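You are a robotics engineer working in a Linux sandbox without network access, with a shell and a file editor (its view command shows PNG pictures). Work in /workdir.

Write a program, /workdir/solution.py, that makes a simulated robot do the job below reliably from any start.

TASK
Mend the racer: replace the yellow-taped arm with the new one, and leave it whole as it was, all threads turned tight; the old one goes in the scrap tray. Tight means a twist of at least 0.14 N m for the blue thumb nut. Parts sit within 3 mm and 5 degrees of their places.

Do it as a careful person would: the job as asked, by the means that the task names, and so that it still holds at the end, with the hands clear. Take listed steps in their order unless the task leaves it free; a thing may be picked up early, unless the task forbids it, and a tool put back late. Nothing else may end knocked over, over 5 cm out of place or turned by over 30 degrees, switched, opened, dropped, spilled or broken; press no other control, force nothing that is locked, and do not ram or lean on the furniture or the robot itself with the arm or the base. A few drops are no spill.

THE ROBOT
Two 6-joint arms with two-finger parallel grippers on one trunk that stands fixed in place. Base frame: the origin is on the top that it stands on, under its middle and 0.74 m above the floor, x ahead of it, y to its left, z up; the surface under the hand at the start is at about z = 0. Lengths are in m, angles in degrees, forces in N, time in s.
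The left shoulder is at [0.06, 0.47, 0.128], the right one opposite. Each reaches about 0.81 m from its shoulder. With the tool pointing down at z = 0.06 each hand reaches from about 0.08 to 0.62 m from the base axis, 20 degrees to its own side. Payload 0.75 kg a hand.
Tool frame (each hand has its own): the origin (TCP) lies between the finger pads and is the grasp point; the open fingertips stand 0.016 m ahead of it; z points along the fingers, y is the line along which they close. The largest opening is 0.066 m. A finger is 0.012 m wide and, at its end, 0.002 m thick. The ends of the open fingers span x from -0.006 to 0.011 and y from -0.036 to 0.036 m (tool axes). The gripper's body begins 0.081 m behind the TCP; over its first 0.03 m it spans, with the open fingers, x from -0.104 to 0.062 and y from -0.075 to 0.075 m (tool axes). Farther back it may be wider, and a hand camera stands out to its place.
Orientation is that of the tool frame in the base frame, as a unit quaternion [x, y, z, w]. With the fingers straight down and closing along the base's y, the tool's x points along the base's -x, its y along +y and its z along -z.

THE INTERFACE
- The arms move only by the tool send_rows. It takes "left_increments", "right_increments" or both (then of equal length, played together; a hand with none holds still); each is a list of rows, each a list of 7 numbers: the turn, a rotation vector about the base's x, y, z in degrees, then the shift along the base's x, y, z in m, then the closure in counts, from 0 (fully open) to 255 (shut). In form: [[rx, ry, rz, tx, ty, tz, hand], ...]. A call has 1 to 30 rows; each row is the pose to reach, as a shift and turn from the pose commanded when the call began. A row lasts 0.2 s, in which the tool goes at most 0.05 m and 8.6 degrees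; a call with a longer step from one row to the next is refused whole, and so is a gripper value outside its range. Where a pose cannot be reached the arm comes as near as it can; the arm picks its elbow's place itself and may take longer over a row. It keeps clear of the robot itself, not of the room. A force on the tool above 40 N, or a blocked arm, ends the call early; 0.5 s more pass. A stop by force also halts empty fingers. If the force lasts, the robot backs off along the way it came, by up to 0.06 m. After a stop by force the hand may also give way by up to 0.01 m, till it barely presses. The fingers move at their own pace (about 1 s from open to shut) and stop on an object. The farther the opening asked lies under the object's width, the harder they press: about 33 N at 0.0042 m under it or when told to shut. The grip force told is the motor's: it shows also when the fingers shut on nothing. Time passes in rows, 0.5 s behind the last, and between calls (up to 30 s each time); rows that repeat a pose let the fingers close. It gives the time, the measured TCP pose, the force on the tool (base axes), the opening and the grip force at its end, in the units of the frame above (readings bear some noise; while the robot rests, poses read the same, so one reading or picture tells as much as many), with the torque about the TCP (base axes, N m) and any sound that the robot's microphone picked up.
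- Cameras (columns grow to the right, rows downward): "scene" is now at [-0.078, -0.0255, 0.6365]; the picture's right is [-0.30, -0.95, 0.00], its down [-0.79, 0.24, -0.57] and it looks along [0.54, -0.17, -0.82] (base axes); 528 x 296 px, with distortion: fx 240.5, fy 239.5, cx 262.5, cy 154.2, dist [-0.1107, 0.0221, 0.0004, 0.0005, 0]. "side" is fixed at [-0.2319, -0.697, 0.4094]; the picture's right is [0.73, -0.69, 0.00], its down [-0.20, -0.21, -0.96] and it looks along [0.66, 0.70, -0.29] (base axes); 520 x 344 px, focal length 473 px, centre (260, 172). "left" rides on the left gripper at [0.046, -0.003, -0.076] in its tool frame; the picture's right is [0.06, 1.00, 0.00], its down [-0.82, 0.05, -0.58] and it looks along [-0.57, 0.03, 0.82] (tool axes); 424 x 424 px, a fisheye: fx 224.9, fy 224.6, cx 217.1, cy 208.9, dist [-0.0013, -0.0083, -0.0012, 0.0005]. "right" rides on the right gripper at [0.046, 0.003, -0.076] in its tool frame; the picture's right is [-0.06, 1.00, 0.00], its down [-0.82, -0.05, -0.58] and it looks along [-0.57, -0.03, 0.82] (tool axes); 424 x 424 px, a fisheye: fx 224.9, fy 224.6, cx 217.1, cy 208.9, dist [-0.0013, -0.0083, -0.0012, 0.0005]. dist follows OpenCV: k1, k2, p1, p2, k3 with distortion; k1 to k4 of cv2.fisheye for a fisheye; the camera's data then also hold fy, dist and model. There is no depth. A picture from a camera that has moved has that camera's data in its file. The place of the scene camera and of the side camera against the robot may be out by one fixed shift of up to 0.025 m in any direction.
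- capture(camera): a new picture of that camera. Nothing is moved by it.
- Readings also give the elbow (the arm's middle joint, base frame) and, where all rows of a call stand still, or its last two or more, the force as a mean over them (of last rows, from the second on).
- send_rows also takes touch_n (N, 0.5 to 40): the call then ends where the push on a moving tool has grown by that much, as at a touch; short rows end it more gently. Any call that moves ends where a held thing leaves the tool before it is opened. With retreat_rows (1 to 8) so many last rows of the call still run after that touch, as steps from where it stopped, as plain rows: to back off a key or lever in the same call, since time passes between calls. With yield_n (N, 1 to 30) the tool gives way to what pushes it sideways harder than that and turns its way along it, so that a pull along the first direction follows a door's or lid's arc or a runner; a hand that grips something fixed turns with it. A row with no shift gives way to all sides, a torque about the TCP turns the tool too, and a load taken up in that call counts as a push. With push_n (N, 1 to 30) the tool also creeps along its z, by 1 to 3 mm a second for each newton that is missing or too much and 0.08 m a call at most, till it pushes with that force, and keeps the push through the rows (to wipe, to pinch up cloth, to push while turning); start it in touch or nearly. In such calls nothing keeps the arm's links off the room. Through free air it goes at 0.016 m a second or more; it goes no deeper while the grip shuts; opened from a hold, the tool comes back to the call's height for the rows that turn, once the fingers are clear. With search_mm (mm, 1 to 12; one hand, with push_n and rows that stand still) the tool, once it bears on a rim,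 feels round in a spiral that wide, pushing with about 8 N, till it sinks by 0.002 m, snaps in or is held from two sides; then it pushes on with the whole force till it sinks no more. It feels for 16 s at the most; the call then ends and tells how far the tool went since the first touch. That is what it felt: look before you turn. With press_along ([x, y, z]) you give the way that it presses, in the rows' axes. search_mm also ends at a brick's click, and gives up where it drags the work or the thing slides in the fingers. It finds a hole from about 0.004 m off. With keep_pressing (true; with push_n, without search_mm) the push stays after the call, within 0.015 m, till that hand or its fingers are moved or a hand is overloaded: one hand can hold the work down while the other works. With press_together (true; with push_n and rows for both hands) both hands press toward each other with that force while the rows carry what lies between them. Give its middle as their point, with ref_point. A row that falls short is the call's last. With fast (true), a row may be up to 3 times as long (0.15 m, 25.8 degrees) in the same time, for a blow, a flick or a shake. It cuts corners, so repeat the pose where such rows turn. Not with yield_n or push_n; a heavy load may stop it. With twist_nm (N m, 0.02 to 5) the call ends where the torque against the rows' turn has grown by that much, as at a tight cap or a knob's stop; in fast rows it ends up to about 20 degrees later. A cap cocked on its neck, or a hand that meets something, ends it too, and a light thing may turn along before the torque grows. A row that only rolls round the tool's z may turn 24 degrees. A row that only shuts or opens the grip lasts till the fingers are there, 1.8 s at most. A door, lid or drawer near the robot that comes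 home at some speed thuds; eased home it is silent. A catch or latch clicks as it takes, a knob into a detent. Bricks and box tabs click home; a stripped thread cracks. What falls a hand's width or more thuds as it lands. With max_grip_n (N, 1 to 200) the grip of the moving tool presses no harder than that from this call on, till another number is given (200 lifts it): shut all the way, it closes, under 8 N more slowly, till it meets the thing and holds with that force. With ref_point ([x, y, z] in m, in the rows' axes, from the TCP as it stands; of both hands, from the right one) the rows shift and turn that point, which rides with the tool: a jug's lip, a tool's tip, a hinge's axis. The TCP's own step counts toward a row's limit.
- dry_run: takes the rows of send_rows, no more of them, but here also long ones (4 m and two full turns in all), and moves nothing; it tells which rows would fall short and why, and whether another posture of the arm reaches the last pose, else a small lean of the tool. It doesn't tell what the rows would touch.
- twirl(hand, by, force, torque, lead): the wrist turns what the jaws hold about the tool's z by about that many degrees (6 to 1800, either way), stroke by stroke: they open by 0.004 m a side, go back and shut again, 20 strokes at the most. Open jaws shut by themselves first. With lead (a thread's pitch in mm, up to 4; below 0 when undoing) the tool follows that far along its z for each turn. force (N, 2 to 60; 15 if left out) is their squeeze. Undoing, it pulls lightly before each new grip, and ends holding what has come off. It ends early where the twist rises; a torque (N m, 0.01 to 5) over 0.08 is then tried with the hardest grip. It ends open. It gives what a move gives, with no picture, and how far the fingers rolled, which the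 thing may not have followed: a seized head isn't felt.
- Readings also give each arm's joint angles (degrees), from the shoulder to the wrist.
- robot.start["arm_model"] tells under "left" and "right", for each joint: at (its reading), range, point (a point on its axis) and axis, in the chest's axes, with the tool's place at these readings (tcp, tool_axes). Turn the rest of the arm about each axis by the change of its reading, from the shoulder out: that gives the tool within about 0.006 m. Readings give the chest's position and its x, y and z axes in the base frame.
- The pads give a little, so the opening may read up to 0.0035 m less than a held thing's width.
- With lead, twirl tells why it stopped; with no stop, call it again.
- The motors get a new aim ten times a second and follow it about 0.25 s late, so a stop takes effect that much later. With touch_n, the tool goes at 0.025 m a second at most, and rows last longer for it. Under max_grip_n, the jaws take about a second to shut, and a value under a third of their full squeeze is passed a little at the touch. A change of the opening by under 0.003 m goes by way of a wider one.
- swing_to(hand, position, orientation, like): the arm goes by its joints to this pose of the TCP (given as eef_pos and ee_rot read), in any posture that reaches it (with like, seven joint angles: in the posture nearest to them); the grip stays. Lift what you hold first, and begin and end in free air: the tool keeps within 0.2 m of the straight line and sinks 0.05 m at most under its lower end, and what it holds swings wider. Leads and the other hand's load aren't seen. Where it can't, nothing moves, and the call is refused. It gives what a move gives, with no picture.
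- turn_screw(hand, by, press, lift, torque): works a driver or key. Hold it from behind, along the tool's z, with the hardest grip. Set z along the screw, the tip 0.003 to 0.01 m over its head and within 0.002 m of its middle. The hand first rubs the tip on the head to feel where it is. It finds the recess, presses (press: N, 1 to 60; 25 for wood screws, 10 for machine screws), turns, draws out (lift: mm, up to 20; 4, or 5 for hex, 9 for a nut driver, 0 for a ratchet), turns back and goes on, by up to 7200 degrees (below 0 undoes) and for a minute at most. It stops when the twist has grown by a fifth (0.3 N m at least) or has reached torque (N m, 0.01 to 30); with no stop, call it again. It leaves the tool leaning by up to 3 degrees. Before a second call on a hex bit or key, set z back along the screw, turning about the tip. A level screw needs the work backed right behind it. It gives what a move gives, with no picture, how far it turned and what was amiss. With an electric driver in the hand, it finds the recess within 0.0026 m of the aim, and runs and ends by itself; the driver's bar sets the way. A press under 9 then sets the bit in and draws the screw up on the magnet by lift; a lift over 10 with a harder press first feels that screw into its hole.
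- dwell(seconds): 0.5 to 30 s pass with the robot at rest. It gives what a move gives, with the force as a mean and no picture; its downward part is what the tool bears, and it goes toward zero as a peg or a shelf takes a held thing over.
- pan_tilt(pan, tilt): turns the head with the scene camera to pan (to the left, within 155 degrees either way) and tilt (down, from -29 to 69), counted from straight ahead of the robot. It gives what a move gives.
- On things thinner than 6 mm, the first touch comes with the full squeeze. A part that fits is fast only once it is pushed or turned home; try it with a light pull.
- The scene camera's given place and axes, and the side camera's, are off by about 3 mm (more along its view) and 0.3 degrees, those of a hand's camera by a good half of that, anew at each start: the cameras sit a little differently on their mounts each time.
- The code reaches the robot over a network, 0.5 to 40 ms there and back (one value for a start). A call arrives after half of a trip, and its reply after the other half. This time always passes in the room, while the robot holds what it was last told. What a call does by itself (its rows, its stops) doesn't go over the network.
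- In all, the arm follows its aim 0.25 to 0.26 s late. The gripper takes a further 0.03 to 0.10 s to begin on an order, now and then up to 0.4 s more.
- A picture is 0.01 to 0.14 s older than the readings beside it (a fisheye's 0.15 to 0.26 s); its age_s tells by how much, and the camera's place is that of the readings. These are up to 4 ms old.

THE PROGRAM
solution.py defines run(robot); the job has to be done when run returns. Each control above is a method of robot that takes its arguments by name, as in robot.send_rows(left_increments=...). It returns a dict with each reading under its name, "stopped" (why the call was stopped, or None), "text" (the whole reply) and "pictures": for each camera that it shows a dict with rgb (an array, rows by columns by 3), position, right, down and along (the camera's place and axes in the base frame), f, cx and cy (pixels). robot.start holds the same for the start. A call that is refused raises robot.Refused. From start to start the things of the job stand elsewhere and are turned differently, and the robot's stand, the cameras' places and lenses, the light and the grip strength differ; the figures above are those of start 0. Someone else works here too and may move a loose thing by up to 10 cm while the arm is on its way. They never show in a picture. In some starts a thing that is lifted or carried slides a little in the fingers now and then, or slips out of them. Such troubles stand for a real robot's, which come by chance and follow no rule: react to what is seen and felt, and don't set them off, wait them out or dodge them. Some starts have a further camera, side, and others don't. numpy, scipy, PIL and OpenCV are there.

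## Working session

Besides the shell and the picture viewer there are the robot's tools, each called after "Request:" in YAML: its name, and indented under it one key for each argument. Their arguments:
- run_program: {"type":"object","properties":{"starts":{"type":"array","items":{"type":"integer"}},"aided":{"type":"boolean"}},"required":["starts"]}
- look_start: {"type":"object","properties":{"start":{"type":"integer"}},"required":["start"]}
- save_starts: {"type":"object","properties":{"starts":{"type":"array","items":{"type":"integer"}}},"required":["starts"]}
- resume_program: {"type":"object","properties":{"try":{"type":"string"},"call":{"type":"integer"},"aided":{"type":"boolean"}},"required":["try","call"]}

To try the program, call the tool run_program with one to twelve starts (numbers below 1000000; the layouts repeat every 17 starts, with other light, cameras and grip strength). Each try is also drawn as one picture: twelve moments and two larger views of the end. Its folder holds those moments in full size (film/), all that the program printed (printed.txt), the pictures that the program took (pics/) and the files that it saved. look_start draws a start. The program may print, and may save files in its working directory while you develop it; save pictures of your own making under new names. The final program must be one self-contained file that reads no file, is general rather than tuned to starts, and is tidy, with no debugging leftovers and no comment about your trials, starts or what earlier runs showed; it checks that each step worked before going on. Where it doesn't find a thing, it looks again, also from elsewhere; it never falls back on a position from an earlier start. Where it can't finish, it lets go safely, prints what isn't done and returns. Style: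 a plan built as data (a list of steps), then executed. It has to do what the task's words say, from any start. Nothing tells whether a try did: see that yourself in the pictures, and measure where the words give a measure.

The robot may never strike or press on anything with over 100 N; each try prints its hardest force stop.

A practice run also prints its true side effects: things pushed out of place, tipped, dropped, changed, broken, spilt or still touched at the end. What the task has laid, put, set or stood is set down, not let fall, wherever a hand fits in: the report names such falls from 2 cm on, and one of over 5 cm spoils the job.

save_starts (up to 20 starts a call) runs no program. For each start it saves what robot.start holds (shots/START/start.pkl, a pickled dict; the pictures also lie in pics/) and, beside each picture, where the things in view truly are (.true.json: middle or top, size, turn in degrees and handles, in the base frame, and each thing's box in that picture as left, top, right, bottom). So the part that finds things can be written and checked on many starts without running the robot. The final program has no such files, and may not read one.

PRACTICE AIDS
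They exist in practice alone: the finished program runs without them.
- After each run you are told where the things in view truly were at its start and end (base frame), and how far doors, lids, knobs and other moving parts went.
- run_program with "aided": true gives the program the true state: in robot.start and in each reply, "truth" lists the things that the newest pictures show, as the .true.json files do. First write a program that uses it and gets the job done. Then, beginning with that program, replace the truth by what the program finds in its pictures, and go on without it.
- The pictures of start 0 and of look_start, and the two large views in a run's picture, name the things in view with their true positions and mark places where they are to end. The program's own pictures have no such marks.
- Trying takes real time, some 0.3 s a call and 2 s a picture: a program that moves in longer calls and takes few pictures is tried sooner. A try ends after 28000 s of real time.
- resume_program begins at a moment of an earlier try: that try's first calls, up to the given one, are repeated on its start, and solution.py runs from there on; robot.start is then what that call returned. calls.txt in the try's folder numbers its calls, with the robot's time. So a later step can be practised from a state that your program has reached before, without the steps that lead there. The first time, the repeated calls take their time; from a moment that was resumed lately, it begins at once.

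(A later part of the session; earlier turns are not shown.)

```bash
cd /workdir && sed -n 1,400p job.py
```

```text
from hand import *
import devh  # DEV

HEADROOM = 76.0
PITCH = 0.8
THREAD = 4.8
STROKE = 320.0
SQUEEZE = 18
FIRM = 26
HARDEST = 200
TIGHT = 0.14
CELL = 5.0
GRID = np.moveaxis(np.mgrid[120:520:CELL, -560:560:CELL, BOARD:BOARD + 1], 0, -1)[:, :, 0]


class Job:
    def __init__(self, robot):
        self.hands = [Hand(robot, side) for side in ("right", "left")]
        self.hand, self.parts = self.hands[0], make_parts()
        self.body, self.around = self.parts["body"], surroundings()
        self.bare = np.zeros(GRID.shape[:2], bool)

    # Seeing

    def scene(self, *without):
        return [(p.solids, p.pose) for p in self.parts.values() if p.local is not None and p not in without]

    def arms(self):
        return [part for part in self.parts.values() if part.base is self.body and part.colour == "teal"]

    def racer(self):
        """The racer with what now sits on it, as one part."""
        seated = [s.moved(p.local) for p in self.parts.values() if p.base is self.body for s in p.solids]
        racer = Part("racer", self.body.solids + seated, "orange")
        racer.put(self.body.pose, None)
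        return racer

    def locate(self, view, arms):
        """Brings the racer's pose up to date from its body and these arms; tells whether it was seen well."""
        pose, others = self.body.pose, self.scene(self.body, *arms)
        solids = self.body.solids + [solid.moved(arm.local) for arm in arms for solid in arm.solids]
        fit = view.fit(solids, pose, others, [2, 2, 0.5, 0.2, 0.2, 1], stages=NEAR if arms else NEAR[2:], prior=level(pose))
        trace("body", fit, pose)  # DEV
        enough = 90 if arms else 50
        if fit.share < 0.55 and fit.count > 1.5 * enough * fit.share:
            starts = [shift(x, y) @ level(pose) for x, y in ((0, 0), (-8, -8), (-8, 8), (8, -8), (8, 8))]
            wider = max((view.fit(solids, start, others, [8, 8, 0.5, 0.2, 0.2, 4], stages=WIDE) for start in starts),
                        key=lambda fit: fit.share)
            trace("wider", wider, pose)  # DEV
            self.body.sure = wider.share > 0.35
            fit = wider if wider.share > fit.share + 0.1 else fit
        seen = fit.share > 0.55 and fit.count > enough
        if seen:
            self.body.put(fit.pose, None)
            self.body.sure = True
        return seen

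    def look(self):
        view = self.hand.look()
        self.locate(view, self.arms())
        if not self.load():
            self.note_ground(view)
        return view

    def inspect(self):
        """Looks down on the racer and measures how each part sits on it."""
        self.open(FULL_GAP)
        for yaw in (35, -35, 100):
            view = self.look_at(self.body.place, 105, yaw)
            if view is not None and self.locate(view, []):
                break
            racer = self.racer()
            if fit := self.spot(self.look_at(racer.place, 200, yaw), racer, racer.place, 130):
                self.body.put(facing(fit.pose, racer.pose), None)
        else:
            raise Trouble("the racer is not seen well")
        for part in self.parts.values():
            if part.base is self.body and not part.small:
                self.track(view, part, [1.5, 1.5, 0.3, 0.3, 0.3, 1.5])
                trace(f"  sits {part.name} {unstep(inv(part.seat) @ part.local)}")  # DEV

    def seated(self, part):
        """Whether the part sits at its place on the racer."""
        if part.base is not self.body:
            return False
        off = inv(part.seat) @ part.local
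        return np.linalg.norm(carry(off, part.centre) - part.centre) < 2.5 and np.linalg.norm(unstep(off)[3:]) < 3.5

    def track(self, view, part, spread=None):
        """Refits a part near its known pose; tells whether it was seen there. A nut's size says little of its distance."""
        if spread is None and part.base is self.body:
            spread = [0.1, 0.1, 2, 0.1, 0.1, 0.1] if part.small else [1.5, 1.5, 1, 1, 1, 2]
        elif spread is None:
            spread = [4, 4, 0.3, 1, 1, 1] if part.small else [4, 4, 4, 3, 3, 5]
        fit = view.fit(part.solids, part.pose, self.scene(part), spread, stages=WIDE)
        trace(part.name, fit, part.pose, part=part)  # DEV
        seen = fit.share > 0.5 and fit.count > 12
        if seen:
            part.put(fit.pose, part.base)
        return seen

    def note_ground(self, view):
        """Marks which of the board's points in sight are bare."""
        points = GRID.reshape(-1, 3)
        uv, rays = view.pixels(points), unit(points - view.eye[:3, 3])
        seen = np.flatnonzero(view.lens.sees(uv) & (rays[:, 2] < -0.6))
        seen = seen[np.isinf(view.cast(self.scene(), uv[seen])[0])]
        u, v = np.round(uv[seen]).astype(int).T
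        self.bare.flat[seen] = view.tints()[STUFF["ground"]][v, u]

    def spot(self, view, part, near, radius=np.inf, hint=None):
        """The best fit of a part in the picture, within a radius around a place, or None."""
        def best_of(rests, radius, count):
            def allowed(places):
                inside = (places[:, 0] > 30) & (places[:, 0] < (550 if part.colour in ("teal", "blue") else 470))
                return inside & (np.linalg.norm(places[:, :2] - near[:2], axis=1) < radius)

            guesses = view.guesses(part.solids, part.colour, rests, others, allowed, count)
            for score, pose in guesses + [(score, hint) for score, _ in guesses[:1] if hint is not None]:
                fit = view.fit(part.solids, pose, others, [8, 8, 10, 10, 10, 10], stages=WIDE)
                fit.merit = fit.share**2 * np.sqrt(fit.count) * (0.5 + score) * (1 if tilt(fit.pose) < 25 else 0.8)
                if fit.share > 0.55 and fit.count > 6 and all(
                        np.linalg.norm(carry(fit.pose, part.centre) - place) > 15 for place in part.not_at):
                    fits.append(fit)
            return max(fits, key=lambda fit: fit.merit, default=None)

        if view is None:
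            return None
        others, fits = self.scene(part) if part.name in self.parts else [], []
        best = best_of(part.rests, radius, 4)
        if part.grips and (best is None or best.share < 0.8):
            best = best_of(part.leanings(), min(radius, 170), 12)
        trace(f"spot {part.name} {len(fits)}", best, best and best.pose, part=best and part)  # DEV
        return best

    def look_at(self, place, distance, yaw=0.0, lean=0.0):
        """Looks at a place on the bench from above, leaning out from the shoulder as far as reach demands."""
        outward = place[:2] - self.hand.points[0, :2]
        spot = shift(*place[:2], BOARD) @ turn("z", np.degrees(np.arctan2(outward[1], outward[0])))
        for out in (0, 10, 20, -12, 30, 40, 50):
            for more in (0, -40, 40):
                goal = spot @ turn("y", -out) @ turn("z", yaw + more) @ turn("y", lean) @ DOWN @ shift(-20, 0, -distance)
                if self.can_stand(self.hand, goal, FULL_GAP, 10):
                    self.travel(goal)
                    return self.look() if self.hand.calibrated and self.body.local is not None else self.hand.look()
        return None

    def hand_for(self, place):
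        """The working hand, unless the place is too far for it to look at."""
        return min(self.hands, key=lambda hand: max(np.linalg.norm(place[:2] - hand.points[0, :2]), 810) - (hand is self.hand))

    def gauge(self, nut):
        """Tells from two slanting looks how a nut lies and where; returns whether it was seen."""
        views = [view for yaw in (-60, 60) if (view := self.look_at(nut.place, 85, yaw, -25))]
        lies = [turn("z", yaw) @ rest for rest in nut.rests for yaw in range(0, 360, 30 if 5 < tilt(rest) < 175 else 360)]
        trials = [[view.fit(nut.solids, shift(*(nut.place - carry(lie, nut.centre))) @ lie, self.scene(nut),
                            [6, 6, 3, 0.3, 0.3, 10], stages=WIDE) for view in views] for lie in lies]
        merits = [sum(fit.share for fit in fits) + 0.1 * (k == 0) for k, fits in enumerate(trials)]
        lie, fits = lies[np.argmax(merits)], trials[np.argmax(merits)]
        if len(fits) < 2 or min(fit.share for fit in fits) < 0.5:
            return False
        ways = [unit(carry(fit.pose, nut.centre) - view.eye[:3, 3]) for fit, view in zip(fits, views)]
        across = [np.eye(3) - np.outer(way, way) for way in ways]
        place = np.linalg.solve(sum(across), sum(a @ view.eye[:3, 3] for a, view in zip(across, views)))
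        pose = shift(*(place - carry(lie, nut.centre))) @ lie
        above = min((nut.lowest(pose) - floor for floor in (0, BOARD)), key=abs)
        nut.put(shift(z=-above * (abs(above) < 4)) @ pose, None)
        trace(f"gauge {above:.1f} {np.round(sorted(merits)[-2:], 2)} {devh.err(nut, nut.pose)}")  # DEV
        return True

    def find(self, part, last):
        """Searches for a part, from where it should be outward, and makes sure of it from close by."""
        before = None if part.local is None else part.pose
        part.base, part.local, part.sure = None, before, False
        places = sorted((np.array([x, y, last[2]]) for x in (170, 330, 440) for y in range(-520, 450, 190)),
                        key=lambda place: np.linalg.norm(place - last))
        for place, yaw in [(last, -40), (last, 70), (last, 160)] + [(place, -20) for place in places]:
            self.use(self.hand_for(place))
            self.open(FULL_GAP)
            fit = self.spot(self.look_at(place, 200, yaw), part, last)
            if fit:
                place = carry(fit.pose, part.centre)
                self.use(self.hand_for(place))
                fit = self.spot(self.look_at(place, 85 + part.size / 3), part, place, 110, fit.pose)
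            if fit and fit.share > 0.65:
                part.local = facing(fit.pose, before) if part.twofold else fit.pose
                part.sure = not part.small or self.gauge(part)
                if part.sure:
                    return
                part.local = before
        part.not_at.clear()
        raise Trouble(f"the {part.name} is nowhere to be seen")

    # Getting to know the racer and the arms

    def find_racer(self, body):
        """Finds the racer and its taped arm, and learns the working arm's offsets on it."""
        for hand in self.hands[::-1]:
            hand.swing(hand.resting)
        whole = Part("racer", body_solids() + canopy_solids() + [s for a in SLOTS for s in arm_solids(at=turn("z", a))], "orange")
        for place in np.array([(310, -130), (310, 0), (310, -280)]):
            fit = self.spot(self.look_at(place, 220, -50), whole, place)
            if fit and fit.count > 120:
                break
        else:
            raise Trouble("the racer is nowhere to be seen")
        whole.put(fit.pose, None)
        self.calibrate(whole)
        view = self.hand.look()
        tape = view.tints()[STUFF["yellow"]].astype(np.float32)
        marks = view.pixels(np.array([carry(whole.pose @ turn("z", a), (57.5, 0, 35.6)) for a in SLOTS]))
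        yellow = [cv2.getRectSubPix(tape, (7, 7), tuple(uv)).mean() for uv in marks.tolist()]
        trace(f"tape {yellow}")  # DEV
        if max(yellow) < 0.2:
            raise Trouble("no arm shows yellow tape")
        body.local, body.sure = whole.pose, True
        self.around = surroundings(body.place[1], 620)
        for name, slot in zip(("arm 1", "arm 2", "arm 3", "old arm"), np.array(SLOTS)[np.argsort(yellow)]):
            self.parts[name].seat = turn("z", slot)
        self.parts["new arm"].seat = self.parts["old arm"].seat
        for part in self.parts.values():
            if part.seat is not None and part.name != "new arm":
                part.base, part.local, part.sure = body, part.seat, True

    def calibrate(self, racer):
        """Finds the joints' offsets that make the racer stand level and at one place from all sides."""
        hand, sights, mount = self.hand, [], self.hand.mount
        hand.stand, hand.offsets = np.eye(4), np.zeros(6)
        known = None if self.body.local is None else racer.pose
        for distance, yaw, lean in ((150, -50, 0), (120, 50, 15), (100, 130, 0), (95, -10, -10), (135, -90, 10), (170, 0, 0)):
            view = self.look_at(racer.place, distance, yaw, lean)
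            if view is None:
                continue
            fits = [view.fit(racer.solids, racer.pose, [], [10, 10, 10, 4, 4, 4], stages=WIDE)]
            if not sights:
                fits.append(self.spot(view, racer, racer.place, 90) or fits[0])
                fits += [view.fit(racer.solids, fit.pose @ turn("z", 180), [], [3] * 6) for fit in fits]
            fit = max(fits, key=lambda fit: fit.share * fit.count * (known is None or fit.pose[:3, 0] @ known[:3, 0] > 0))
            trace(f"cal {[round(float(f.share), 2) for f in fits]}", fit, racer.pose)  # DEV
            if fit.share < 0.55:
                continue
            sights.append((hand.q, inv(view.eye) @ fit.pose))

            def misfit(x):
                pose = shift(*x[12:15]) @ turn("z", x[15])
                seen = [error(pose, hand.forward(q + x[:6])[0] @ step(x[6:12]) @ mount @ sight) for q, sight in sights]
                return np.r_[(seen / np.repeat([0.4, 0.15], 3)).ravel(), x[:6] / 2.5, x[6:12] / np.repeat([0.3, 0.2], 3), x[14]]

            solved = least_squares(misfit, np.r_[np.zeros(12), fit.pose[:3, 3], heading(fit.pose)])
            x = solved.x
            trace(f"  x {x} cost {solved.cost:.1f}")  # DEV
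            hand.offsets, hand.mount = x[:6], step(x[6:12]) @ mount
            racer.local = shift(*x[12:15]) @ turn("z", x[15])
            if len(sights) == 5:
                break
        if len(sights) < 3:
            raise Trouble("the racer is not seen well enough")
        hand.stand = shift(z=-racer.pose[2, 3]) if known is None else known @ inv(racer.pose)
        racer.local, hand.calibrated = hand.stand @ racer.pose, True

    def use(self, hand):
        """Lets this hand work and sends the other one aside."""
        if hand is not self.hand:
            self.go_home()
            self.hand = hand
        if not hand.calibrated:
            self.calibrate(self.racer())

    def go_home(self):
        self.travel(self.hand.resting)

    # Planning

    def clearance(self, points, *without, limit=25.0):
        least = limit
        for solids, pose in self.scene(*without) + [(self.around, np.eye(4))]:
            local = carry(inv(pose), points)
            least = min(least, *(solid.distance(local, limit) for solid in solids))
        return least

    def can_stand(self, hand, pose, gap, margin, *without):
        return hand.posture(pose) is not None and self.clearance(carry(pose, gripper_points(gap)), *without) > margin

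    def can_serve(self, hand, part, pose, grip, held=False):
        """Whether the hand can hold the part so at this pose, and lift it from there."""
        tool, low = pose @ grip, part.lowest(pose)
        gap = part.grips.width + 8
        points = gripper_points(gap)
        return (carry(tool, points)[:, 2] - 8 * (points[:, 2] < -30)).min() > low + 1 \
            and (held or min(s.distance(carry(grip, points), 5) for s in part.solids) > 0.8) \
            and self.can_stand(hand, tool, gap, 0.5, part) \
            and self.can_stand(hand, shift(z=max(HEADROOM - low, 0) + 5) @ tool, gap, 0.5, part)

    def route(self, part, start, goals, fussy):
        """The best hand, grip and goal to take a part from start to one of the goals (the earlier, the better).

        With no start, the part is in the fingers and stays so. A fussy route ends with the grip that suits the part best.
        """
        held = start is None
        grips, costs = part.grips.poses, part.grips.costs
        if held:
            grips, costs = inv(part.local)[None], (costs + (apart(grips, inv(part.local)) / 6) ** 2).min(keepdims=True) / 3
        picks, puts = (part.pose if held else start) @ grips, np.reshape(goals, (-1, 1, 4, 4)) @ grips
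        leans = [tilt(poses @ DOWN) for poses in (picks, puts)]
        cost = costs * (1 if fussy else 0.1) + (leans[0] / 25) ** 2 + (leans[1] / 25) ** 2 + 0.03 * np.arange(len(goals))[:, None]
        fair = (leans[0] < 56) & (leans[1] < 56) & (costs < (4 if fussy else np.inf))
        options = []
        for hand in [self.hand] if held else self.hands:
            stretches, rolls = zip(*(hand.effort(shift(z=20) @ poses) for poses in (picks, puts)))
            total = cost + abs(rolls[1] - rolls[0]) / 60
            total += sum((np.maximum(s - 0.86, 0) / (0.04 if fussy else 0.07)) ** 2 for s in stretches)
            total += sum(np.maximum(abs(roll) - 145, 0) / 5 for roll in rolls)
            total += 2 * (hand is not self.hand) + 2 * (not hand.calibrated)
            options += [(total[g, k], hand, g, k) for g, k in np.argwhere(fair & (held | (stretches[0] < 1)) & (stretches[1] < 1))]
        takes = {}
        for _, hand, g, k in sorted(options, key=lambda option: option[0])[:1500]:
            if (hand, k) not in takes:
                takes[hand, k] = held or self.can_serve(hand, part, start, grips[k])
            if takes[hand, k] and self.can_serve(hand, part, goals[g], grips[k], held):
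                return hand, grips[k], goals[g]
        return None

    def free_poses(self, part, rest, yaws, near, count=120):
        """Poses in which the part lies on bare board with room around it, the nearest first."""
        room = cv2.distanceTransform(np.uint8(np.pad(self.bare, 1)), cv2.DIST_L2, 3)[1:-1, 1:-1] * CELL
        cells = GRID[::4, ::4][room[::4, ::4] > 15]
        poses = []
        for margin in (32, 20):
            for cell in cells[np.argsort(np.linalg.norm(cells - near, axis=1))]:
                for yaw in yaws if len(poses) < count else ():
                    pose = turn("z", yaw) @ rest
                    pose = shift(*(cell - carry(pose, part.centre))[:2]) @ pose
                    points = carry(pose, part.points)
                    i, j = np.clip(np.round((points - GRID[0, 0])[:, :2] / CELL).astype(int), 0, np.array(room.shape) - 1).T
                    if room[i, j].min() > margin / 2.5 and self.clearance(points, part, limit=margin) >= margin:
                        poses.append(pose)
        return poses

    def parking(self, part):
        """Where the part can be laid aside, close to the racer."""
        return self.free_poses(part, part.rests[0], heading(part.pose) + np.array([0, 90, -90]), self.body.place)

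    # Moving

    def load(self):
        return [part for part in self.parts.values() if part.base is self.hand]

    def go(self, goal, pace=25.0, **options):
        if not self.hand.move(goal, pace, **options):
            raise Trouble(f"a move was stopped: {self.hand.reply['stopped']}")

    def raised(self, pose, dip):
        """The pose at travelling height, drawn in toward the shoulder as far as reach demands."""
        pose = shift(z=max(0, HEADROOM - dip - pose[2, 3])) @ pose
        inward = unit(self.hand.points[0, :2] - pose[:2, 3])
        poses = (shift(*(k * inward)) @ pose for k in range(0, 120, 8))
        return next((p for p in poses if self.hand.posture(p) is not None), pose)

    def travel(self, goal):
        """Goes to the goal over everything that stands on the bench."""
        hand, here = self.hand, self.hand.pose
        if np.abs(error(goal, here) * [1, 1, 0, 1, 1, 1]).max() > 12:
            points = np.vstack([gripper_points(round(hand.gap))] + [carry(part.local, part.points) for part in self.load()])
            dip = min((points @ pose[2, :3]).min() for pose in hand.sweep(hand.needed(goal)))
            here, over = self.raised(here, dip), self.raised(goal, dip)
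            if here[2, 3] > hand.pose[2, 3] + 3:
                self.go(here, 15)
            roll = hand.sense * hand.needed(over)[5] - hand.wrist
            if abs(roll) > 50 and tilt(here @ DOWN) < (3 if self.load() else 12):
                hand.roll(roll)
            if over[2, 3] > goal[2, 3] + 3:
                self.go(over)
        self.go(goal)

    def settle(self, goal, within=1.0, pace=10.0):
        """Goes to the goal and corrects till the readings are within so many mm of it."""
        for attempt in range(8):
            off = error(goal, self.hand.pose)
            if np.linalg.norm(off * [1, 1, 0.6, 0.7, 0.7, 0.7]) < within * max(1, 0.6 + attempt / 5):
                return
            if attempt > 1 and off[2] < -2.5 and self.hand.reply[self.hand.side + "_force"][2] > 6:
                self.hand.sag = SAG.copy()
                raise Trouble("the hand has come down on something")
            self.go(goal, pace)

    def open(self, gap):
        for part in self.load():
            part.put(part.pose, None)
        if abs(self.hand.gap - gap) > 2:
            self.hand.set_gap(min(gap, FULL_GAP))

    def shut(self, part, force=SQUEEZE):
        self.hand.set_gap(0, max_grip_n=force)
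        if not -4.5 < self.hand.gap - part.grips.width < 2:
            part.sure = part.base is self.body
            part.not_at += [part.place] * (self.hand.gap < 1 and not part.sure)
            raise Trouble(f"the fingers did not close on the {part.name}")

    def approach(self, part, pose):
        """Chooses the hand for a part that stays at this pose, and returns the grip."""
```

```bash
cd /workdir && sed -n 400,790p job.py
```

```text
        """Chooses the hand for a part that stays at this pose, and returns the grip."""
        if not self.body.sure:
            self.inspect()
        way = self.route(part, pose, [pose], True)
        if way is None:
            raise Trouble(f"no hand gets at the {part.name}")
        self.use(way[0])
        return way[1]

    def reach_for(self, part, grip, room=18, seat=None):
        """Brings the open fingers around the part, or around its seat on the racer, looking at it on the way."""
        self.travel(part.pose @ grip @ shift(z=-42))
        self.open(part.grips.width + room)
        for back in (20, 0):
            if not self.track(self.look(), part) and part.base is None:
                part.sure = False
                raise Trouble(f"the {part.name} is not where it was")
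            pose = part.pose if seat is None else self.body.pose @ seat
            self.settle(pose @ grip @ shift(z=-back), 1.2 + back / 10)

    def check_hold(self, part):
        """Looks where the part sits in the fingers; it may have slid or turned there."""
        hand, before = self.hand, part.pose
        view = self.look()
        if hand.gap < part.grips.width - 7:
            raise Trouble(f"the {part.name} has slipped out of the fingers")
        others, axes = self.scene(part), hand.pose[:3, :3]
        fit = view.fit(part.solids, before, others, part.grips.play, axes, WIDE)
        trace(part.name, fit, before, part=part)  # DEV
        if fit.share < (0.55 if part.small else 0.75):
            pads, centre = hand.pose @ shift(3, 0, 12), before @ shift(*part.grips.centre)
            guesses = [pads @ shift(x, 0, z) @ turn("y", a) @ inv(pads) @ before for x, z in ((0, 0), (-5, 0), (5, 0), (0, 5))
                       for a in ([0] if part.small else [0, -15, 15, -35, 35])]
            guesses += [centre @ turn("z", a) @ inv(centre) @ before for a in range(-60, 61, 12) if not part.small]
            spread = [2, 1, 2, 0.3, 0.3, 0.3] if part.small else [4, 1, 4, 3, 10, 8]
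            other = max((view.fit(part.solids, guess, others, spread, axes, WIDE) for guess in guesses),
                        key=lambda fit: fit.share * fit.count)
            trace("hold", other, before, part=part)  # DEV
            if other.share > fit.share + 0.1 and other.count > 1.2 * fit.count:
                fit = other
        if fit.share > 0.45:
            part.put(fit.pose, hand)
        if np.linalg.norm(carry(part.pose, part.points) - carry(before, part.points), axis=1).max() > 6:
            raise Trouble(f"the {part.name} has slid in the fingers")
        return view

    def lift(self, part):
        """Lifts the gripped part straight off what it sits on."""
        on_racer = np.linalg.norm(part.place - carry(self.body.pose @ part.seat, part.centre)) < 30
        part.put(part.pose, self.hand)
        if part.small:
            self.track(self.look(), part, [2, 2, 0.3, 0.3, 0.3, 0.3])
        self.go(shift(z=part.entry + 8 if on_racer else 12) @ self.hand.pose, 6)
        self.check_hold(part)

    def set_down(self, part, goal, into=None):
        """Lowers the held part onto the board, or into the tray if that is still where it was seen."""
        self.travel(shift(z=35) @ goal @ inv(part.local))
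        view = self.check_hold(part)
        if into:
            before = into.pose
            into.sure = self.track(view, into, [4, 4, 1, 0.5, 0.5, 4])
            if not into.sure:
                raise Trouble(f"the {into.name} is not where it was")
            goal = shift(*(into.pose - before)[:2, 3]) @ goal
        self.settle(shift(z=9) @ goal @ inv(part.local), 2)
        self.go(shift(z=-2) @ goal @ inv(part.local), 5, learn=False)
        pose = part.pose
        if tilt(pose) < 25:
            pose = turn("z", heading(pose)) @ part.rests[0]
            pose = shift(*(part.place - carry(pose, part.centre))) @ pose
        self.let_go(part, shift(z=part.lowest(goal) - part.lowest(pose)) @ pose, None)

    def let_go(self, part, pose, base):
        """Opens, draws back and looks whether the part has stayed at about this pose."""
        part.put(pose, base)
        self.open(part.grips.width + 14)
        self.go(self.hand.pose @ shift(z=-32), 12)
        self.hand.regain()
        part.sure = self.track(self.look(), part)

    def recover(self):
        """After a trouble: finds out whether the fingers still hold their part, and draws the hand back."""
        hand = self.hand
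        for part in self.load():
            if hand.gap < part.grips.width - 7:
                part.put(part.pose, None)
                part.sure = False
        if not self.load() and hand.closure == 255:
            self.open(hand.gap + 10)
        if hand.pose[2, 3] < 100:
            self.go(self.raised(hand.pose, HEADROOM - hand.pose[2, 3] - 30), 8)
        hand.regain()

    # Steps

    def seek(self, part):
        """Finds a loose thing beside the racer."""
        side = 160 if part.name == "tray" else -190
        self.look_at(self.body.place + [-90, side, 0], 200)
        self.find(part, self.body.place + [30, side, 0])

    def relay(self, part, goals, fussy):
        """A route to a place on the board from which the part can be taken on to the goals, or else at least on its side."""
        stops = self.free_poses(part, part.rests[0], range(0, 360, 45), self.body.place, 64)
        way = self.route(part, part.pose, [stop for stop in stops if self.route(part, stop, goals, fussy)], False)
        for rest in part.rests[1:]:
            way = way or self.route(part, part.pose, self.free_poses(part, rest, range(0, 360, 30), self.body.place), False)
        return way

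    def refresh(self, part):
        """Makes sure of where the racer and a part are before the hand goes for it."""
        if not self.body.sure and not self.load():
            self.inspect()
        if part.small and part.base is None and part.sure:
            part.sure = self.gauge(part)
        if not part.sure:
            self.find(part, part.place)

    def take(self, part, goals, fussy=True):
        """Gets the part into the fingers so that it can be put at one of the goals, and returns that goal."""
        for _ in range(5):
            held = part.base is self.hand
            self.refresh(part)
            places = goals()
            way = self.route(part, None if held else part.pose, places, fussy)
            if held and way is None:
                self.put_aside(part)
                continue
            if way is None and (detour := self.relay(part, places, fussy)) is None:
                part.sure = part.base is self.body
                break
            hand, grip, goal = way or detour
            trace(f"take {part.name} {hand.side} {way is None} {unstep(part.pose @ grip @ DOWN).round()} {unstep(goal @ grip @ DOWN).round()}")  # DEV
            if not held:
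                self.use(hand)
                self.reach_for(part, grip, 10 if part.small else 18)
                self.shut(part)
                self.lift(part)
            if way:
                return goal
            self.set_down(part, goal)
        raise Trouble(f"no grip takes the {part.name} to its place")

    def put_aside(self, part):
        """Lays the held part on the board: upright if the grip allows it, else as it hangs in the fingers."""
        way = self.route(part, None, self.parking(part), False)
        if way:
            return self.set_down(part, way[2])
        tool = turn("z", heading(self.hand.pose @ DOWN)) @ DOWN
        rest = shift(z=BOARD - min(part.lowest(tool @ part.local), -TIP - 2)) @ tool @ part.local
        goals = [goal for goal in self.free_poses(part, rest, [0], self.body.place) if self.hand.posture(goal @ inv(part.local)) is not None]
        if not goals:
            raise Trouble(f"there is no room to lay the {part.name} aside")
        self.set_down(part, goals[0])
        part.sure = False

    def park(self, part):
        """Takes a part and lays it aside on the board."""
        self.set_down(part, self.take(part, lambda: self.parking(part), False))

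    def miss(self, part, seat):
        """How far the part's holes lie from their places."""
        off = carry(part.pose, part.holes) - carry(self.body.pose @ seat, part.holes)
        trace(f"miss {off.round(1).tolist()} f {self.hand.reply[self.hand.side + '_force']}", once=True)  # DEV
        return off

    def line_up(self, part, seat, entry):
        """Holds the part over its pins so that a turn of the shoulder alone sinks it onto them; returns that turn."""
        hand = self.hand
        for attempt in range(20):
            self.check_hold(part)
            off = self.miss(part, seat).mean(0) - (0, 0, entry - 1)
            lever = carry(part.pose, part.holes).mean(0) - hand.pose[:3, 3]
            jacobian = hand.forward(hand.q + hand.offsets)[1]
            slopes = hand.stand[:3, :3] @ jacobian[:3] + np.radians(np.cross((hand.stand[:3, :3] @ jacobian[3:]).T, lever)).T
            sink = -np.eye(6)[1] / slopes[2, 1]
            beside = (off + slopes @ sink * off[2])[:2]
            askew = np.linalg.norm(np.ptp(self.miss(part, seat)[:, :2], axis=0))
            trace(f"beside {beside} askew {askew:.1f}")  # DEV
            if not 2 < off[2] < 7.5 or np.linalg.norm(beside) > 2.5 or askew > 1.4:
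                self.go(shift(*-(slopes @ sink * 4.5)[:2], entry + 3.5) @ self.body.pose @ seat @ inv(part.local), 4)
            elif np.linalg.norm(beside) > part.leeway * (1 + attempt / 15):
                hand.nudge(np.r_[0, 0, 0, np.linalg.solve(slopes[:2, 3:5], -0.8 * beside), 0])
            else:
                return sink * (off[2] + 4.5)
        raise Trouble(f"the {part.name} cannot be lined up")

    def insert(self, part, seat):
        """Lowers the held part onto its pins or studs; tells whether it went all the way."""
        entry = part.entry - seat[2, 3]
        self.hand.nudge(self.line_up(part, seat, entry))
        self.check_hold(part)
        if self.miss(part, seat)[:, 2].max() > entry - 1.5:
            return False
        for height in np.linspace(entry - 5, -1.5, int(entry / 8) + 2)[1:]:
            self.go(shift(z=height) @ self.body.pose @ seat @ inv(part.local), 3, learn=False)
            self.check_hold(part)
            if self.miss(part, seat)[:, 2].max() > max(height + 4, 2):
                return False
        return True

    def bring(self, part, seats):
        """Takes a part and lowers it onto one of these seats, without letting go; returns that seat."""
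        goal = self.take(part, lambda: [self.body.pose @ seat for seat in seats])
        seat = min(seats, key=lambda seat: apart(goal, self.body.pose @ seat))
        for _ in range(3):
            self.travel(shift(z=part.entry + 12 - seat[2, 3]) @ self.body.pose @ seat @ inv(part.local))
            self.hand.sounds.clear()
            if self.insert(part, seat):
                return seat
        self.go(shift(z=12) @ self.hand.pose, 6)
        self.put_aside(part)
        self.inspect()
        raise Trouble(f"the {part.name} does not go onto its place")

    def leave(self, part, seat):
        """Lets go of a part on the racer and sees that it stays on its seat."""
        self.let_go(part, self.body.pose @ seat, self.body)
        if not part.sure or np.abs(self.miss(part, seat)).max() > 3:
            part.put(part.pose, None)
            raise Trouble(f"the {part.name} has not stayed at its place")
        part.local = seat

    def check_seat(self, part):
        self.inspect()
        if not self.seated(part):
            raise Trouble(f"the {part.name} sits askew")

    def mount(self, part):
        """Puts an arm or the plate in its place, unless it sits there."""
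        if not self.seated(part):
            self.leave(part, self.bring(part, [part.seat]))
            self.check_seat(part)

    def straighten(self, arm):
        """An arm has play on its pins till it is clamped. Fingers that close where its motor belongs set it straight."""
        for _ in range(3):
            if abs(heading(inv(arm.seat) @ arm.local)) < 1.5:
                return
            grip = self.approach(arm, self.body.pose @ arm.seat)
            self.reach_for(arm, grip, seat=arm.seat)
            self.shut(arm, 10)
            self.let_go(arm, self.body.pose @ arm.seat, self.body)
            self.inspect()

    def snap_on(self, part):
        """Puts the canopy on and pushes till it is heard to snap."""
        if not self.seated(part):
            self.bring(part, [part.seat])
            for depth in (4, 7, 10, 13):
                if "snap" not in self.hand.sounds:
                    self.go(shift(z=-depth) @ self.body.pose @ inv(part.local), 3, learn=False)
            if "snap" not in self.hand.sounds:
                raise Trouble(f"the {part.name} does not snap on")
            self.leave(part, part.seat)
        self.check_seat(part)

    def start_nut(self, nut):
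        """Sets a nut on the end of its stud's thread."""
        self.leave(nut, self.bring(nut, [nut.seat @ shift(z=THREAD) @ turn("z", a) for a in range(0, 360, 45)]))
        nut.rise = THREAD

    def over_stud(self, nut, roll, inset=1.0):
        """The tool's pose around a nut on its stud, with the wrist at this angle."""
        yaw = heading(self.hand.pose @ DOWN) + self.hand.wrist - roll
        place = carry(self.body.pose @ nut.seat, (0, 0, 42.8 + TIP + nut.rise / 2))
        return shift(*place) @ turn("z", yaw) @ DOWN @ shift(-inset)

    def straddle(self, nut, roll):
        """Brings the open fingers down around a nut on its stud."""
        grip = self.approach(nut, nut.pose)
        self.travel(nut.pose @ grip @ shift(z=-25))
        self.open(nut.grips.width + 6)
        self.hand.roll(roll - self.hand.wrist)
        self.look()
        self.settle(self.over_stud(nut, roll) @ shift(z=-12), 1.3)
        self.settle(self.over_stud(nut, roll), 2, 5)

    def regrip(self, nut, roll, force, inset=1.0):
        """Opens, rolls the wrist to this angle and takes the nut again; returns the rise at which it was seen."""
        hand = self.hand
        self.open(nut.grips.width + 6)
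        if abs(hand.wrist - roll) > 5:
            hand.roll_to(self.over_stud(nut, roll, inset))
        nut.local = nut.seat @ shift(z=nut.rise)
        self.track(self.look(), nut)
        trace(f"height {nut.local[2, 3]:.2f} model {nut.rise:.2f}")  # DEV
        trace(f"regrip {error(self.over_stud(nut, roll, inset), hand.pose)[:3]}")  # DEV
        self.settle(self.over_stud(nut, roll, inset), 1.4)
        self.shut(nut, force)
        return nut.local[2, 3]

    def stroke(self, nut, degrees, **options):
        """Turns the gripped nut along its thread; tells whether the whole stroke was made."""
        hand = self.hand
        before = hand.wrist
        whole = hand.roll(degrees, **options)
        trace(f"stroke {hand.wrist - before:.0f} gap {hand.gap:.1f} mz {hand.twist} {whole}")  # DEV
        if hand.gap < nut.grips.width - 7:
            raise Trouble(f"the fingers have slid off the {nut.name}")
        nut.rise = np.clip(nut.rise + PITCH * (before - hand.wrist) / 360, 0, THREAD)
        nut.local = nut.seat @ shift(z=nut.rise)
        return whole

    def unscrew(self, nut):
        """Turns a nut off its thread and lays it aside."""
        if nut.base is self.body:
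            self.straddle(nut, STROKE / 2)
            seen = []
            while len(seen) * STROKE < 360 * (THREAD / PITCH + 1) or max(seen[-3:]) < min(seen[0], 1) + THREAD / 2:
                if len(seen) == 12:
                    raise Trouble(f"the {nut.name} does not come off")
                seen.append(self.regrip(nut, STROKE / 2, SQUEEZE if nut.rise else FIRM))
                self.stroke(nut, -STROKE)
            self.lift(nut)
        self.park(nut)

    def run_down(self, nut, till=0.0):
        """Turns a nut till it bears on the plate, or till its rise is under the one given."""
        self.straddle(nut, -STROKE / 2)
        for _ in range(12):
            self.regrip(nut, -STROKE / 2, FIRM)
            bears = not self.stroke(nut, STROKE, twist_nm=0.06) and nut.rise < 2
            if bears or nut.rise < till:
                return self.let_go(nut, nut.pose, self.body)
        raise Trouble(f"the {nut.name} does not run down its stud")

    def run_on(self, nut):
        """Turns a nut on till about a turn is left, so that the plate lies loose and flat on the arms."""
        self.run_down(nut, PITCH)

    def tighten(self, nut):
        """Turns a nut on in small steps till the twist, less the wrist's own friction, is well over what is asked."""
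        self.straddle(nut, -32)
        hand, twists = self.hand, [0, 0, 0]

        def small_step():
            hand.roll(8)
            return hand.twist

        def reached():
            return sorted(twists)[-3]

        friction = np.mean([small_step() for _ in range(6)])
        for _ in range(6):
            self.regrip(nut, -32, HARDEST, inset=2.0)
            trace(f"yaw {devh.yaw(nut)}")  # DEV
            gripped = hand.pose[:2, 3]
            for _ in range(8):
                twists.append(small_step() - friction)
                if np.linalg.norm(hand.pose[:2, 3] - gripped) > 4 or reached() > 1.7 * TIGHT:
                    break
            trace(f"twists {friction:.3f} {np.round(twists[-8:], 2)} gap {hand.gap:.1f}")  # DEV
            if reached() > 1.7 * TIGHT:
                break
        self.let_go(nut, nut.pose, self.body)
        trace(f"yaw {devh.yaw(nut)}")  # DEV
        if reached() < 1.1 * TIGHT:
            raise Trouble(f"the {nut.name} does not get tight")

    def scrap(self, part):
        """Lays a part into the scrap tray."""
        tray = self.parts["tray"]
        if not tray.sure:
            for held in self.load():
                self.put_aside(held)
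            self.find(tray, tray.place)
        floor = shift(z=4) @ level(tray.pose)
        goals = [floor @ shift(x) @ turn("z", yaw) @ shift(-carry(rest, part.centre)[0]) @ rest
                 for rest in part.rests[:2] for x in (0, -16, 16) for yaw in (0, 180, -12, 168, 12, 192)]
        self.set_down(part, self.take(part, lambda: goals, False), tray)
        if not part.sure:
            self.find(part, part.place)
        if np.any(np.abs(carry(inv(tray.pose) @ part.pose, part.points)[:, :2]) > (86, 42)):
            raise Trouble(f"the {part.name} does not lie in the tray")

    def withdraw(self, _=None):
        """Lays down what is held and takes the hand away from the bench."""
        for part in self.load():
            self.put_aside(part)
        self.go_home()
```

```bash
cd /workdir && cat main.py devh.py dv.py t11.py build.py ed.py
```

```text
from job import *

PLAN = [
    ("find the racer and its taped arm", Job.find_racer, "body"),
    ("find the scrap tray", Job.seek, "tray"),
    ("find the new arm", Job.seek, "new arm"),
    ("take off the canopy", Job.park, "canopy"),
    ("take off the front nut", Job.unscrew, "front nut"),
    ("take off the rear nut", Job.unscrew, "rear nut"),
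    ("take off the clamp plate", Job.park, "plate"),
    ("lay the taped arm in the scrap tray", Job.scrap, "old arm"),
    ("put in the new arm", Job.mount, "new arm"),
    *[(f"see that {arm} sits on its pins", Job.mount, arm) for arm in ("arm 1", "arm 2", "arm 3")],
    ("put on the clamp plate", Job.mount, "plate"),
    ("set the front nut on its stud", Job.start_nut, "front nut"),
    ("run the front nut on loosely", Job.run_on, "front nut"),
    ("set the rear nut on its stud", Job.start_nut, "rear nut"),
    ("run the rear nut on loosely", Job.run_on, "rear nut"),
    ("see that the clamp plate lies flat", Job.check_seat, "plate"),
    *[(f"set the {arm} straight", Job.straighten, arm) for arm in ("new arm", "arm 1", "arm 2", "arm 3")],
    ("run the rear nut down", Job.run_down, "rear nut"),
    ("run the front nut down", Job.run_down, "front nut"),
    ("turn the front nut tight", Job.tighten, "front nut"),
    ("turn the rear nut tight", Job.tighten, "rear nut"),
    ("see that the clamp plate still sits right", Job.check_seat, "plate"),
    ("put on the canopy", Job.snap_on, "canopy"),
    ("take the hand away", Job.withdraw, "body"),
]
TRIES = 6


def carry_out(robot, job, words, action, name):
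    """Does one step, and tries it again after a trouble. Tells whether it was done."""
    for _ in range(TRIES):
        try:
            action(job, job.parts[name])
            return True
        except (Trouble, robot.Refused) as trouble:
            reason = str(trouble)
            trace(f"TROUBLE {words}: {trouble}")  # DEV
        with contextlib.suppress(Trouble, robot.Refused):
            job.recover()
    print(f"Could not {words}: {reason}.")
    return False


@devh.guard  # DEV
def run(robot):
    job = Job(robot)
    devh.JOB[0] = job  # DEV
    for number, entry in enumerate(PLAN):
        if not carry_out(robot, job, *entry):
            carry_out(robot, job, *PLAN[-1])
            print("Not done:", "; ".join(words for words, _, _ in PLAN[number:-1]))
            return
        devh.checkpoint(job, entry[0], number + 1)  # DEV
    print("The racer is mended.")
"""development harness: logs calls, pictures and fits"""
import pickle,time,cv2,numpy as np,os,traceback
import sight
np.set_printoptions(precision=2,suppress=True,linewidth=180)
class Stream:
    def __init__(s,f): s.f=f; s.shots=0
    def append(s,e):
        s.shots+=e.get('kind')=='shot'
        with open(s.f,'ab') as f: pickle.dump(e,f)
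def read(path):
    out=[]
    with open(path,'rb') as f:
        while True:
            try: e=pickle.load(f)
            except (EOFError,pickle.UnpicklingError): return out
            if isinstance(e,list): return e
            out.append(e)
LOG=Stream('log.pkl'); FITS=Stream('fits.pkl')
class Proxy:
    def __init__(s,robot): s._r=robot; s.start=robot.start; s.Refused=robot.Refused; s.n=0; s.n0=0; CUR[0]=s; s.truth=None; s.shots=0
    def __getattr__(s,name):
        f=getattr(s._r,name)
        def g(**k):
            o=slip(s,f,k) if name=='send_rows' else f(**k); s.n+=1
            e=dict(kind=name,k=k,n=s.n+s.n0,o={a:b for a,b in o.items() if a!='pictures'})
            if name=='capture':
                e.update(kind='shot',cam=k['camera'],tag=f'c{s.n+s.n0}',pic=dict(o['pictures'][k['camera']]),truth=o.get('truth'),o=s.__dict__.get('last',s.start)); s.truth=o.get('truth')
                e['o']={a:b for a,b in e['o'].items() if a!='pictures'}; s.shots+=1
            elif 'time_s' in o: s.last=o
            if name!='capture' and (o.get('stopped') or extra(o)): trace(f'! {name} {extra(o)}')
            LOG.append(e); return o
        return g
SLIPS=[None]; STEP=[0]
def slip(s,f,k):
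    """opens the fingers in mid-carry for the entries 'step:share' of the first line of inject.txt"""
    if SLIPS[0] is None:
        import fcntl
        SLIPS[0]={}
        if os.path.exists('/workdir/inject.txt'):
            with open('/workdir/inject.txt','r+') as h:
                fcntl.flock(h,fcntl.LOCK_EX); L=h.read().split('\n'); h.seek(0); h.truncate(); h.write('\n'.join(L[1:]))
            SLIPS[0]={int(w.split(':')[0]):float(w.split(':')[1]) for w in L[0].split()}; trace(f'inject {SLIPS[0]}')
    if SLIPS[0].get(-1,99)<=STEP[0]: raise SystemError('cut')
    key=[a for a in k if a.endswith('increments')][0]; rows=[list(r) for r in k[key]]; job=JOB[0]
    if STEP[0] in SLIPS[0] and job and job.load() and np.hypot(*rows[-1][3:5])>0.05 and rows[-1][6]==255:
        share=SLIPS[0].pop(STEP[0]); d=[np.hypot(*r[3:5]) for r in rows]; n=int(np.searchsorted(d,share*d[-1])); n=min(max(n,1),len(rows)-2)
        for r in rows[n:]: r[6]=max(0,255*(1-(job.hand.gap+7)/66))
        f(**{**k,key:rows[:n+2]}); s.n+=1
        o=dict(f(**{key:[[0,0,0,0,0,0,255]]})); o['stopped']='INJECTED: the held thing left the tool'; return o
    return f(**k)
def extra(o):
    return [l[:200] for l in o['text'].split('\n') if not l.startswith(('time_s','left_','right_','chest','head pan','stops so far')) and 'joints allow' not in l]
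def patch(View):
    f0=View.fit; i0=View.__init__
    def init(self,*a,**k):
        i0(self,*a,**k); self.idx=LOG.shots-1
    def fit(self,solids,*a,**k):
        self.last=None; r=f0(self,solids,*a,**k)
        if self.last is not None and (k.get('stages') is None or k['stages'][-1][1]<1.1): FITS.append(dict(idx=self.idx,uv=self.last['uv'].astype(np.float32),sc=self.last['sc'].astype(np.float32),share=r.share,count=r.count,pose=r.pose,eye=self.eye,n=len(solids)))
        return r
    View.fit=fit; View.__init__=init
def save():
    trace(f'cpu {time.process_time():.0f}')

TRACE=[]; STATE={}; CUR=[None]
def trace(t,fit=None,pose=None,once=False,part=None):
    if once and TRACE and TRACE[-1].endswith(t): return
    from geo import unstep,Rotation
    r=CUR[0]; n=f"{r.n+r.n0:4d} {r.__dict__.get('last',r.start)['time_s']:6.1f} " if r else ''
    if fit is not None:
        d=Rotation.from_matrix(fit.pose[:3,:3]@pose[:3,:3].T).as_rotvec(degrees=True)
        t+=f" {fit.share:.2f}/{fit.count:.0f} at {unstep(fit.pose).round(1)} by {(fit.pose[:3,3]-pose[:3,3]).round(1)} {d.round(1)}".replace('  ',' ').replace('  ',' ')
    if part is not None and fit is not None and part.name!='racer': t=f"{t.split(' at ')[0]} by {t.split(' by ')[1]} err {err(part,fit.pose)}"
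    TRACE.append(n+t)
    with open('trace.txt','a') as f: f.write(n+t+'\n')
def key(o): return f"{o['time_s']:.1f}_"+'_'.join(f'{v:.3f}' for v in list(o['right_eef_pos'])+list(o['left_eef_pos']))
def checkpoint(job,name,k=None):
    r=CUR[0]; o=r.dwell(seconds=0.5)
    for h in job.hands: h.robot=None
    s=pickle.dumps(job)
    for h in job.hands: h.robot=r
    trace(f'=== {name}'); STEP[0]=k
    pickle.dump((s,r.n+r.n0,k),open(f'ck_{key(o)}.pkl','wb'))
def restore(robot):
    import glob
    if robot.start['time_s']<1: return None,0
    vec=lambda k:np.array(list(map(float,k.split('_'))))*[.002,1,1,1,1,1,1]
    f=min(sorted(glob.glob('/workdir/runs/*/ck_*.pkl'))[::-1],key=lambda f:abs(vec(os.path.basename(f)[3:-4])-vec(key(robot.start))).max())
    trace(f'restored {f} for {key(robot.start)}')
    s,robot.n0,k=pickle.load(open(f,'rb')); job=pickle.loads(s)
    for h in job.hands: h.robot=robot
    import parts
    for n,p in parts.make_parts().items():
        q=job.parts[n]
        for a,v in p.__dict__.items():
            if a not in ('base','local','sure','seat') or a not in q.__dict__: setattr(q,a,v)
    return job,k

def guard(f):
    def run(robot):
        robot=Proxy(robot)
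        try: f(robot)
        except Exception as e:
            trace(traceback.format_exc()); print('EXC',repr(e)[:200])
        finally: save()
    return run

def true(part,name):
    t=[x for x in CUR[0].truth or [] if name in x['name'] and 'centre' in x]
    return min(t,key=lambda x:np.linalg.norm(np.array(x['centre'])*1000-part.place)) if t else None
FRAME=[None]; JOB=[None]
def err(part,pose):
    """estimate minus truth, in the frame of the racer"""
    from geo import carry,tilt,heading,turn,shift
    job=JOB[0]; T=CUR[0].truth
    if not T or job is None or job.body.local is None: return ''
    A=[np.array(t['centre'])*1000 for t in T if t['name'].endswith('arm') and 'centre' in t]
    P=[(p.place,min(A,key=lambda a:np.linalg.norm(a-p.place))) for p in job.arms() if A]
    P=np.array([x for x in P if np.linalg.norm(x[0]-x[1])<40])
    if len(P)>=3:
        a,b=P[:,0]-P[:,0].mean(0),P[:,1]-P[:,1].mean(0)
        ang=np.degrees(np.arctan2((a[:,0]*b[:,1]-a[:,1]*b[:,0]).sum(),(a[:,:2]*b[:,:2]).sum()))
        FRAME[0]=shift(*P[:,1].mean(0)[:2])@turn('z',ang)@shift(*-P[:,0].mean(0)[:2])
    if FRAME[0] is None: return ''
    W=FRAME[0]@pose; c=carry(W,part.centre); nm=part.name.split()[-1] if 'arm' not in part.name else 'arm'
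    C=[t for t in T if t['name'].endswith(nm) and 'centre' in t]
    if not C: return '?'
    t=min(C,key=lambda t:np.linalg.norm(np.array(t['centre'])*1000-c))
    dy=0 if part.small else (heading(W)-t['yaw']+90)%180-90
    return f"{(c-np.array(t['centre'])*1000).round(1)} y{dy:.0f} t{tilt(W):.0f}/{t.get('tilt')}"
def yaw(nut):
    t=true(nut,'nut'); return t and t['yaw']
from devh import read
import pickle,glob,sys,cv2,numpy as np
from mont import mont
def run(n): return sorted(glob.glob(f'/workdir/runs/{n:03d}_*'))[0]
def shots(n,cam=None):
    return [e for e in read(run(n)+'/log.pkl') if e['kind']=='shot' and (cam is None or e['cam']==cam)]
def show(n,idx,cols=3,scale=1.5,crop=None,out='a'):
    S=shots(n); ims=[]
    for i in idx:
        im=np.ascontiguousarray(S[i]['pic']['rgb'][...,::-1])
        if crop: im=im[crop[1]:crop[3],crop[0]:crop[2]]
        im=cv2.resize(im,None,fx=scale,fy=scale,interpolation=cv2.INTER_CUBIC)
        cv2.putText(im,f"{i} {S[i]['tag']}",(4,16),0,0.55,(255,0,255),1); ims.append(im)
    mont(ims,f'/workdir/v/{out}.png',cols,1)
from geo import *
np.set_printoptions(precision=2,suppress=True,linewidth=180)
def Tread(o,h='right'):
    T=shift(*np.array(o[h+'_eef_pos'])*1000);T[:3,:3]=Rotation.from_quat(o[h+'_ee_rot']).as_matrix();return T
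def Tcam(p):
    T=shift(*np.array(p['position'])*1000);T[:3,:3]=Rotation.from_matrix(np.c_[p['right'],p['down'],p['along']]).as_matrix();return T
def starts():
    import os
    return {int(k):pickle.load(open(f'/workdir/shots/{k}/start.pkl','rb')) for k in sorted(os.listdir('/workdir/shots'),key=int)}
def draw(rgb,lns,scale=3,crop=(0,0,424,424),name=''):
    im=cv2.resize(np.ascontiguousarray(np.clip(rgb,0,255).astype(np.uint8)[...,::-1]),None,fx=scale,fy=scale,interpolation=cv2.INTER_CUBIC)
    for ln in lns:
        for k,uv in enumerate(ln['uv']):
            good='sc' not in ln or ln['sc'][k]>.2
            cv2.circle(im,tuple(np.round(((uv+.5)*scale-.5)*8).astype(int)),7,(0,255,255) if good else (255,0,255),-1,cv2.LINE_AA,3)
    im=im[int(crop[1]*scale):int(crop[3]*scale),int(crop[0]*scale):int(crop[2]*scale)].copy()
    cv2.putText(im,name,(4,16),0,0.55,(255,0,255),1)
    return im
def showfits(n,idx,cols=3,scale=1.8,crop=(50,0,384,290),out='a'):
    d=run(n) if isinstance(n,int) else sorted(glob.glob(f'/workdir/runs/*{n}'))[-1]
    S=[e for e in read(d+'/log.pkl') if e['kind']=='shot']; F=read(d+'/fits.pkl'); ims=[]
    for i in idx:
        if isinstance(i,str): i=[k for k,s in enumerate(S) if int(s['tag'][1:])>=int(i)][0]
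        i%=len(S); f=[x for x in F if x['idx']==i]
        ims.append(draw(S[i]['pic']['rgb'],f[-3:],scale,crop if S[i]['cam']!='scene' else (0,0,528,296),f"{i} {S[i]['tag']} "+' '.join(f"{x['share']:.2f}/{x['count']:.0f}" for x in f[-3:])))
    mont(ims,f'/workdir/v/{out}.png',cols,1)
import sys,time,pickle,glob; from job import *
import devh
np.set_printoptions(precision=1,suppress=True,linewidth=180)
class R: start={'time_s':2}
def ck(d,k):
    f=sorted(glob.glob(f'/workdir/runs/{d}/ck_*.pkl'),key=lambda f:float(f.split('ck_')[1].split('_')[0]))[k]
    job=pickle.loads(pickle.load(open(f,'rb'))[0])
    for n,p in make_parts().items():
        q=job.parts[n]
        for a,v in p.__dict__.items():
            if a not in ('base','local','sure','seat') or a not in q.__dict__: setattr(q,a,v)
    return job
def tray_goals(j,part):
    tray = j.parts["tray"].pose
    floor = shift(*tray[:2, 3], 4) @ turn("z", heading(tray))
    return [floor @ shift(x) @ turn("z", yaw) @ shift(-carry(rest, part.centre)[0]) @ rest
                 for rest in part.rests[:2] for x in (0, -16, 16) for yaw in (0, 180, -12, 168, 12, 192)]
if __name__=='__main__':
    for d in ('015_start0','015_start14'):
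        j=ck(d,4); p=j.parts['old arm']; t=time.time()
        h,g,goal=j.route(p,p.pose,tray_goals(j,p),False)
        for T in (p.pose@g,goal@g): print(h.side,unstep(T@DOWN),h.posture(T),h.effort(T),time.time()-t)
"""build.py [dev]: writes solution.py"""
import sys,re
dev='dev' in sys.argv
if dev:
    open('/workdir/solution.py','w').write("import sys; sys.path.insert(0,'/workdir')\nfrom main import run\nimport devh,sight\ndevh.patch(sight.View)\n"); sys.exit()
out=[open('/workdir/head.txt').read().rstrip('\n')+'\n\n']
for m in ('geo','sight','parts','hand','job','main'):
    L=[l for l in open(f'/workdir/{m}.py').read().split('\n') if not l.rstrip().endswith('# DEV') and not re.match(r'from (geo|sight|parts|hand|job) import',l)]
    out.append('\n'.join(L).strip('\n')+'\n\n\n')
s=re.sub(r'\n{4,}','\n\n\n',''.join(out)).rstrip('\n')+'\n'
open('/workdir/solution.py','w').write(s)
def sub(f,*pairs):
    s=open('/workdir/'+f).read()
    for a,b in zip(pairs[::2],pairs[1::2]):
        assert a in s,(f,a[:60])
        s=s.replace(a,b)
    open('/workdir/'+f,'w').write(s)
def block(f,start,end,new):
    s=open('/workdir/'+f).read(); a=s.index(start); b=s.index(end,a+1) if end else len(s)
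    open('/workdir/'+f,'w').write(s[:a]+new+s[b:])
```

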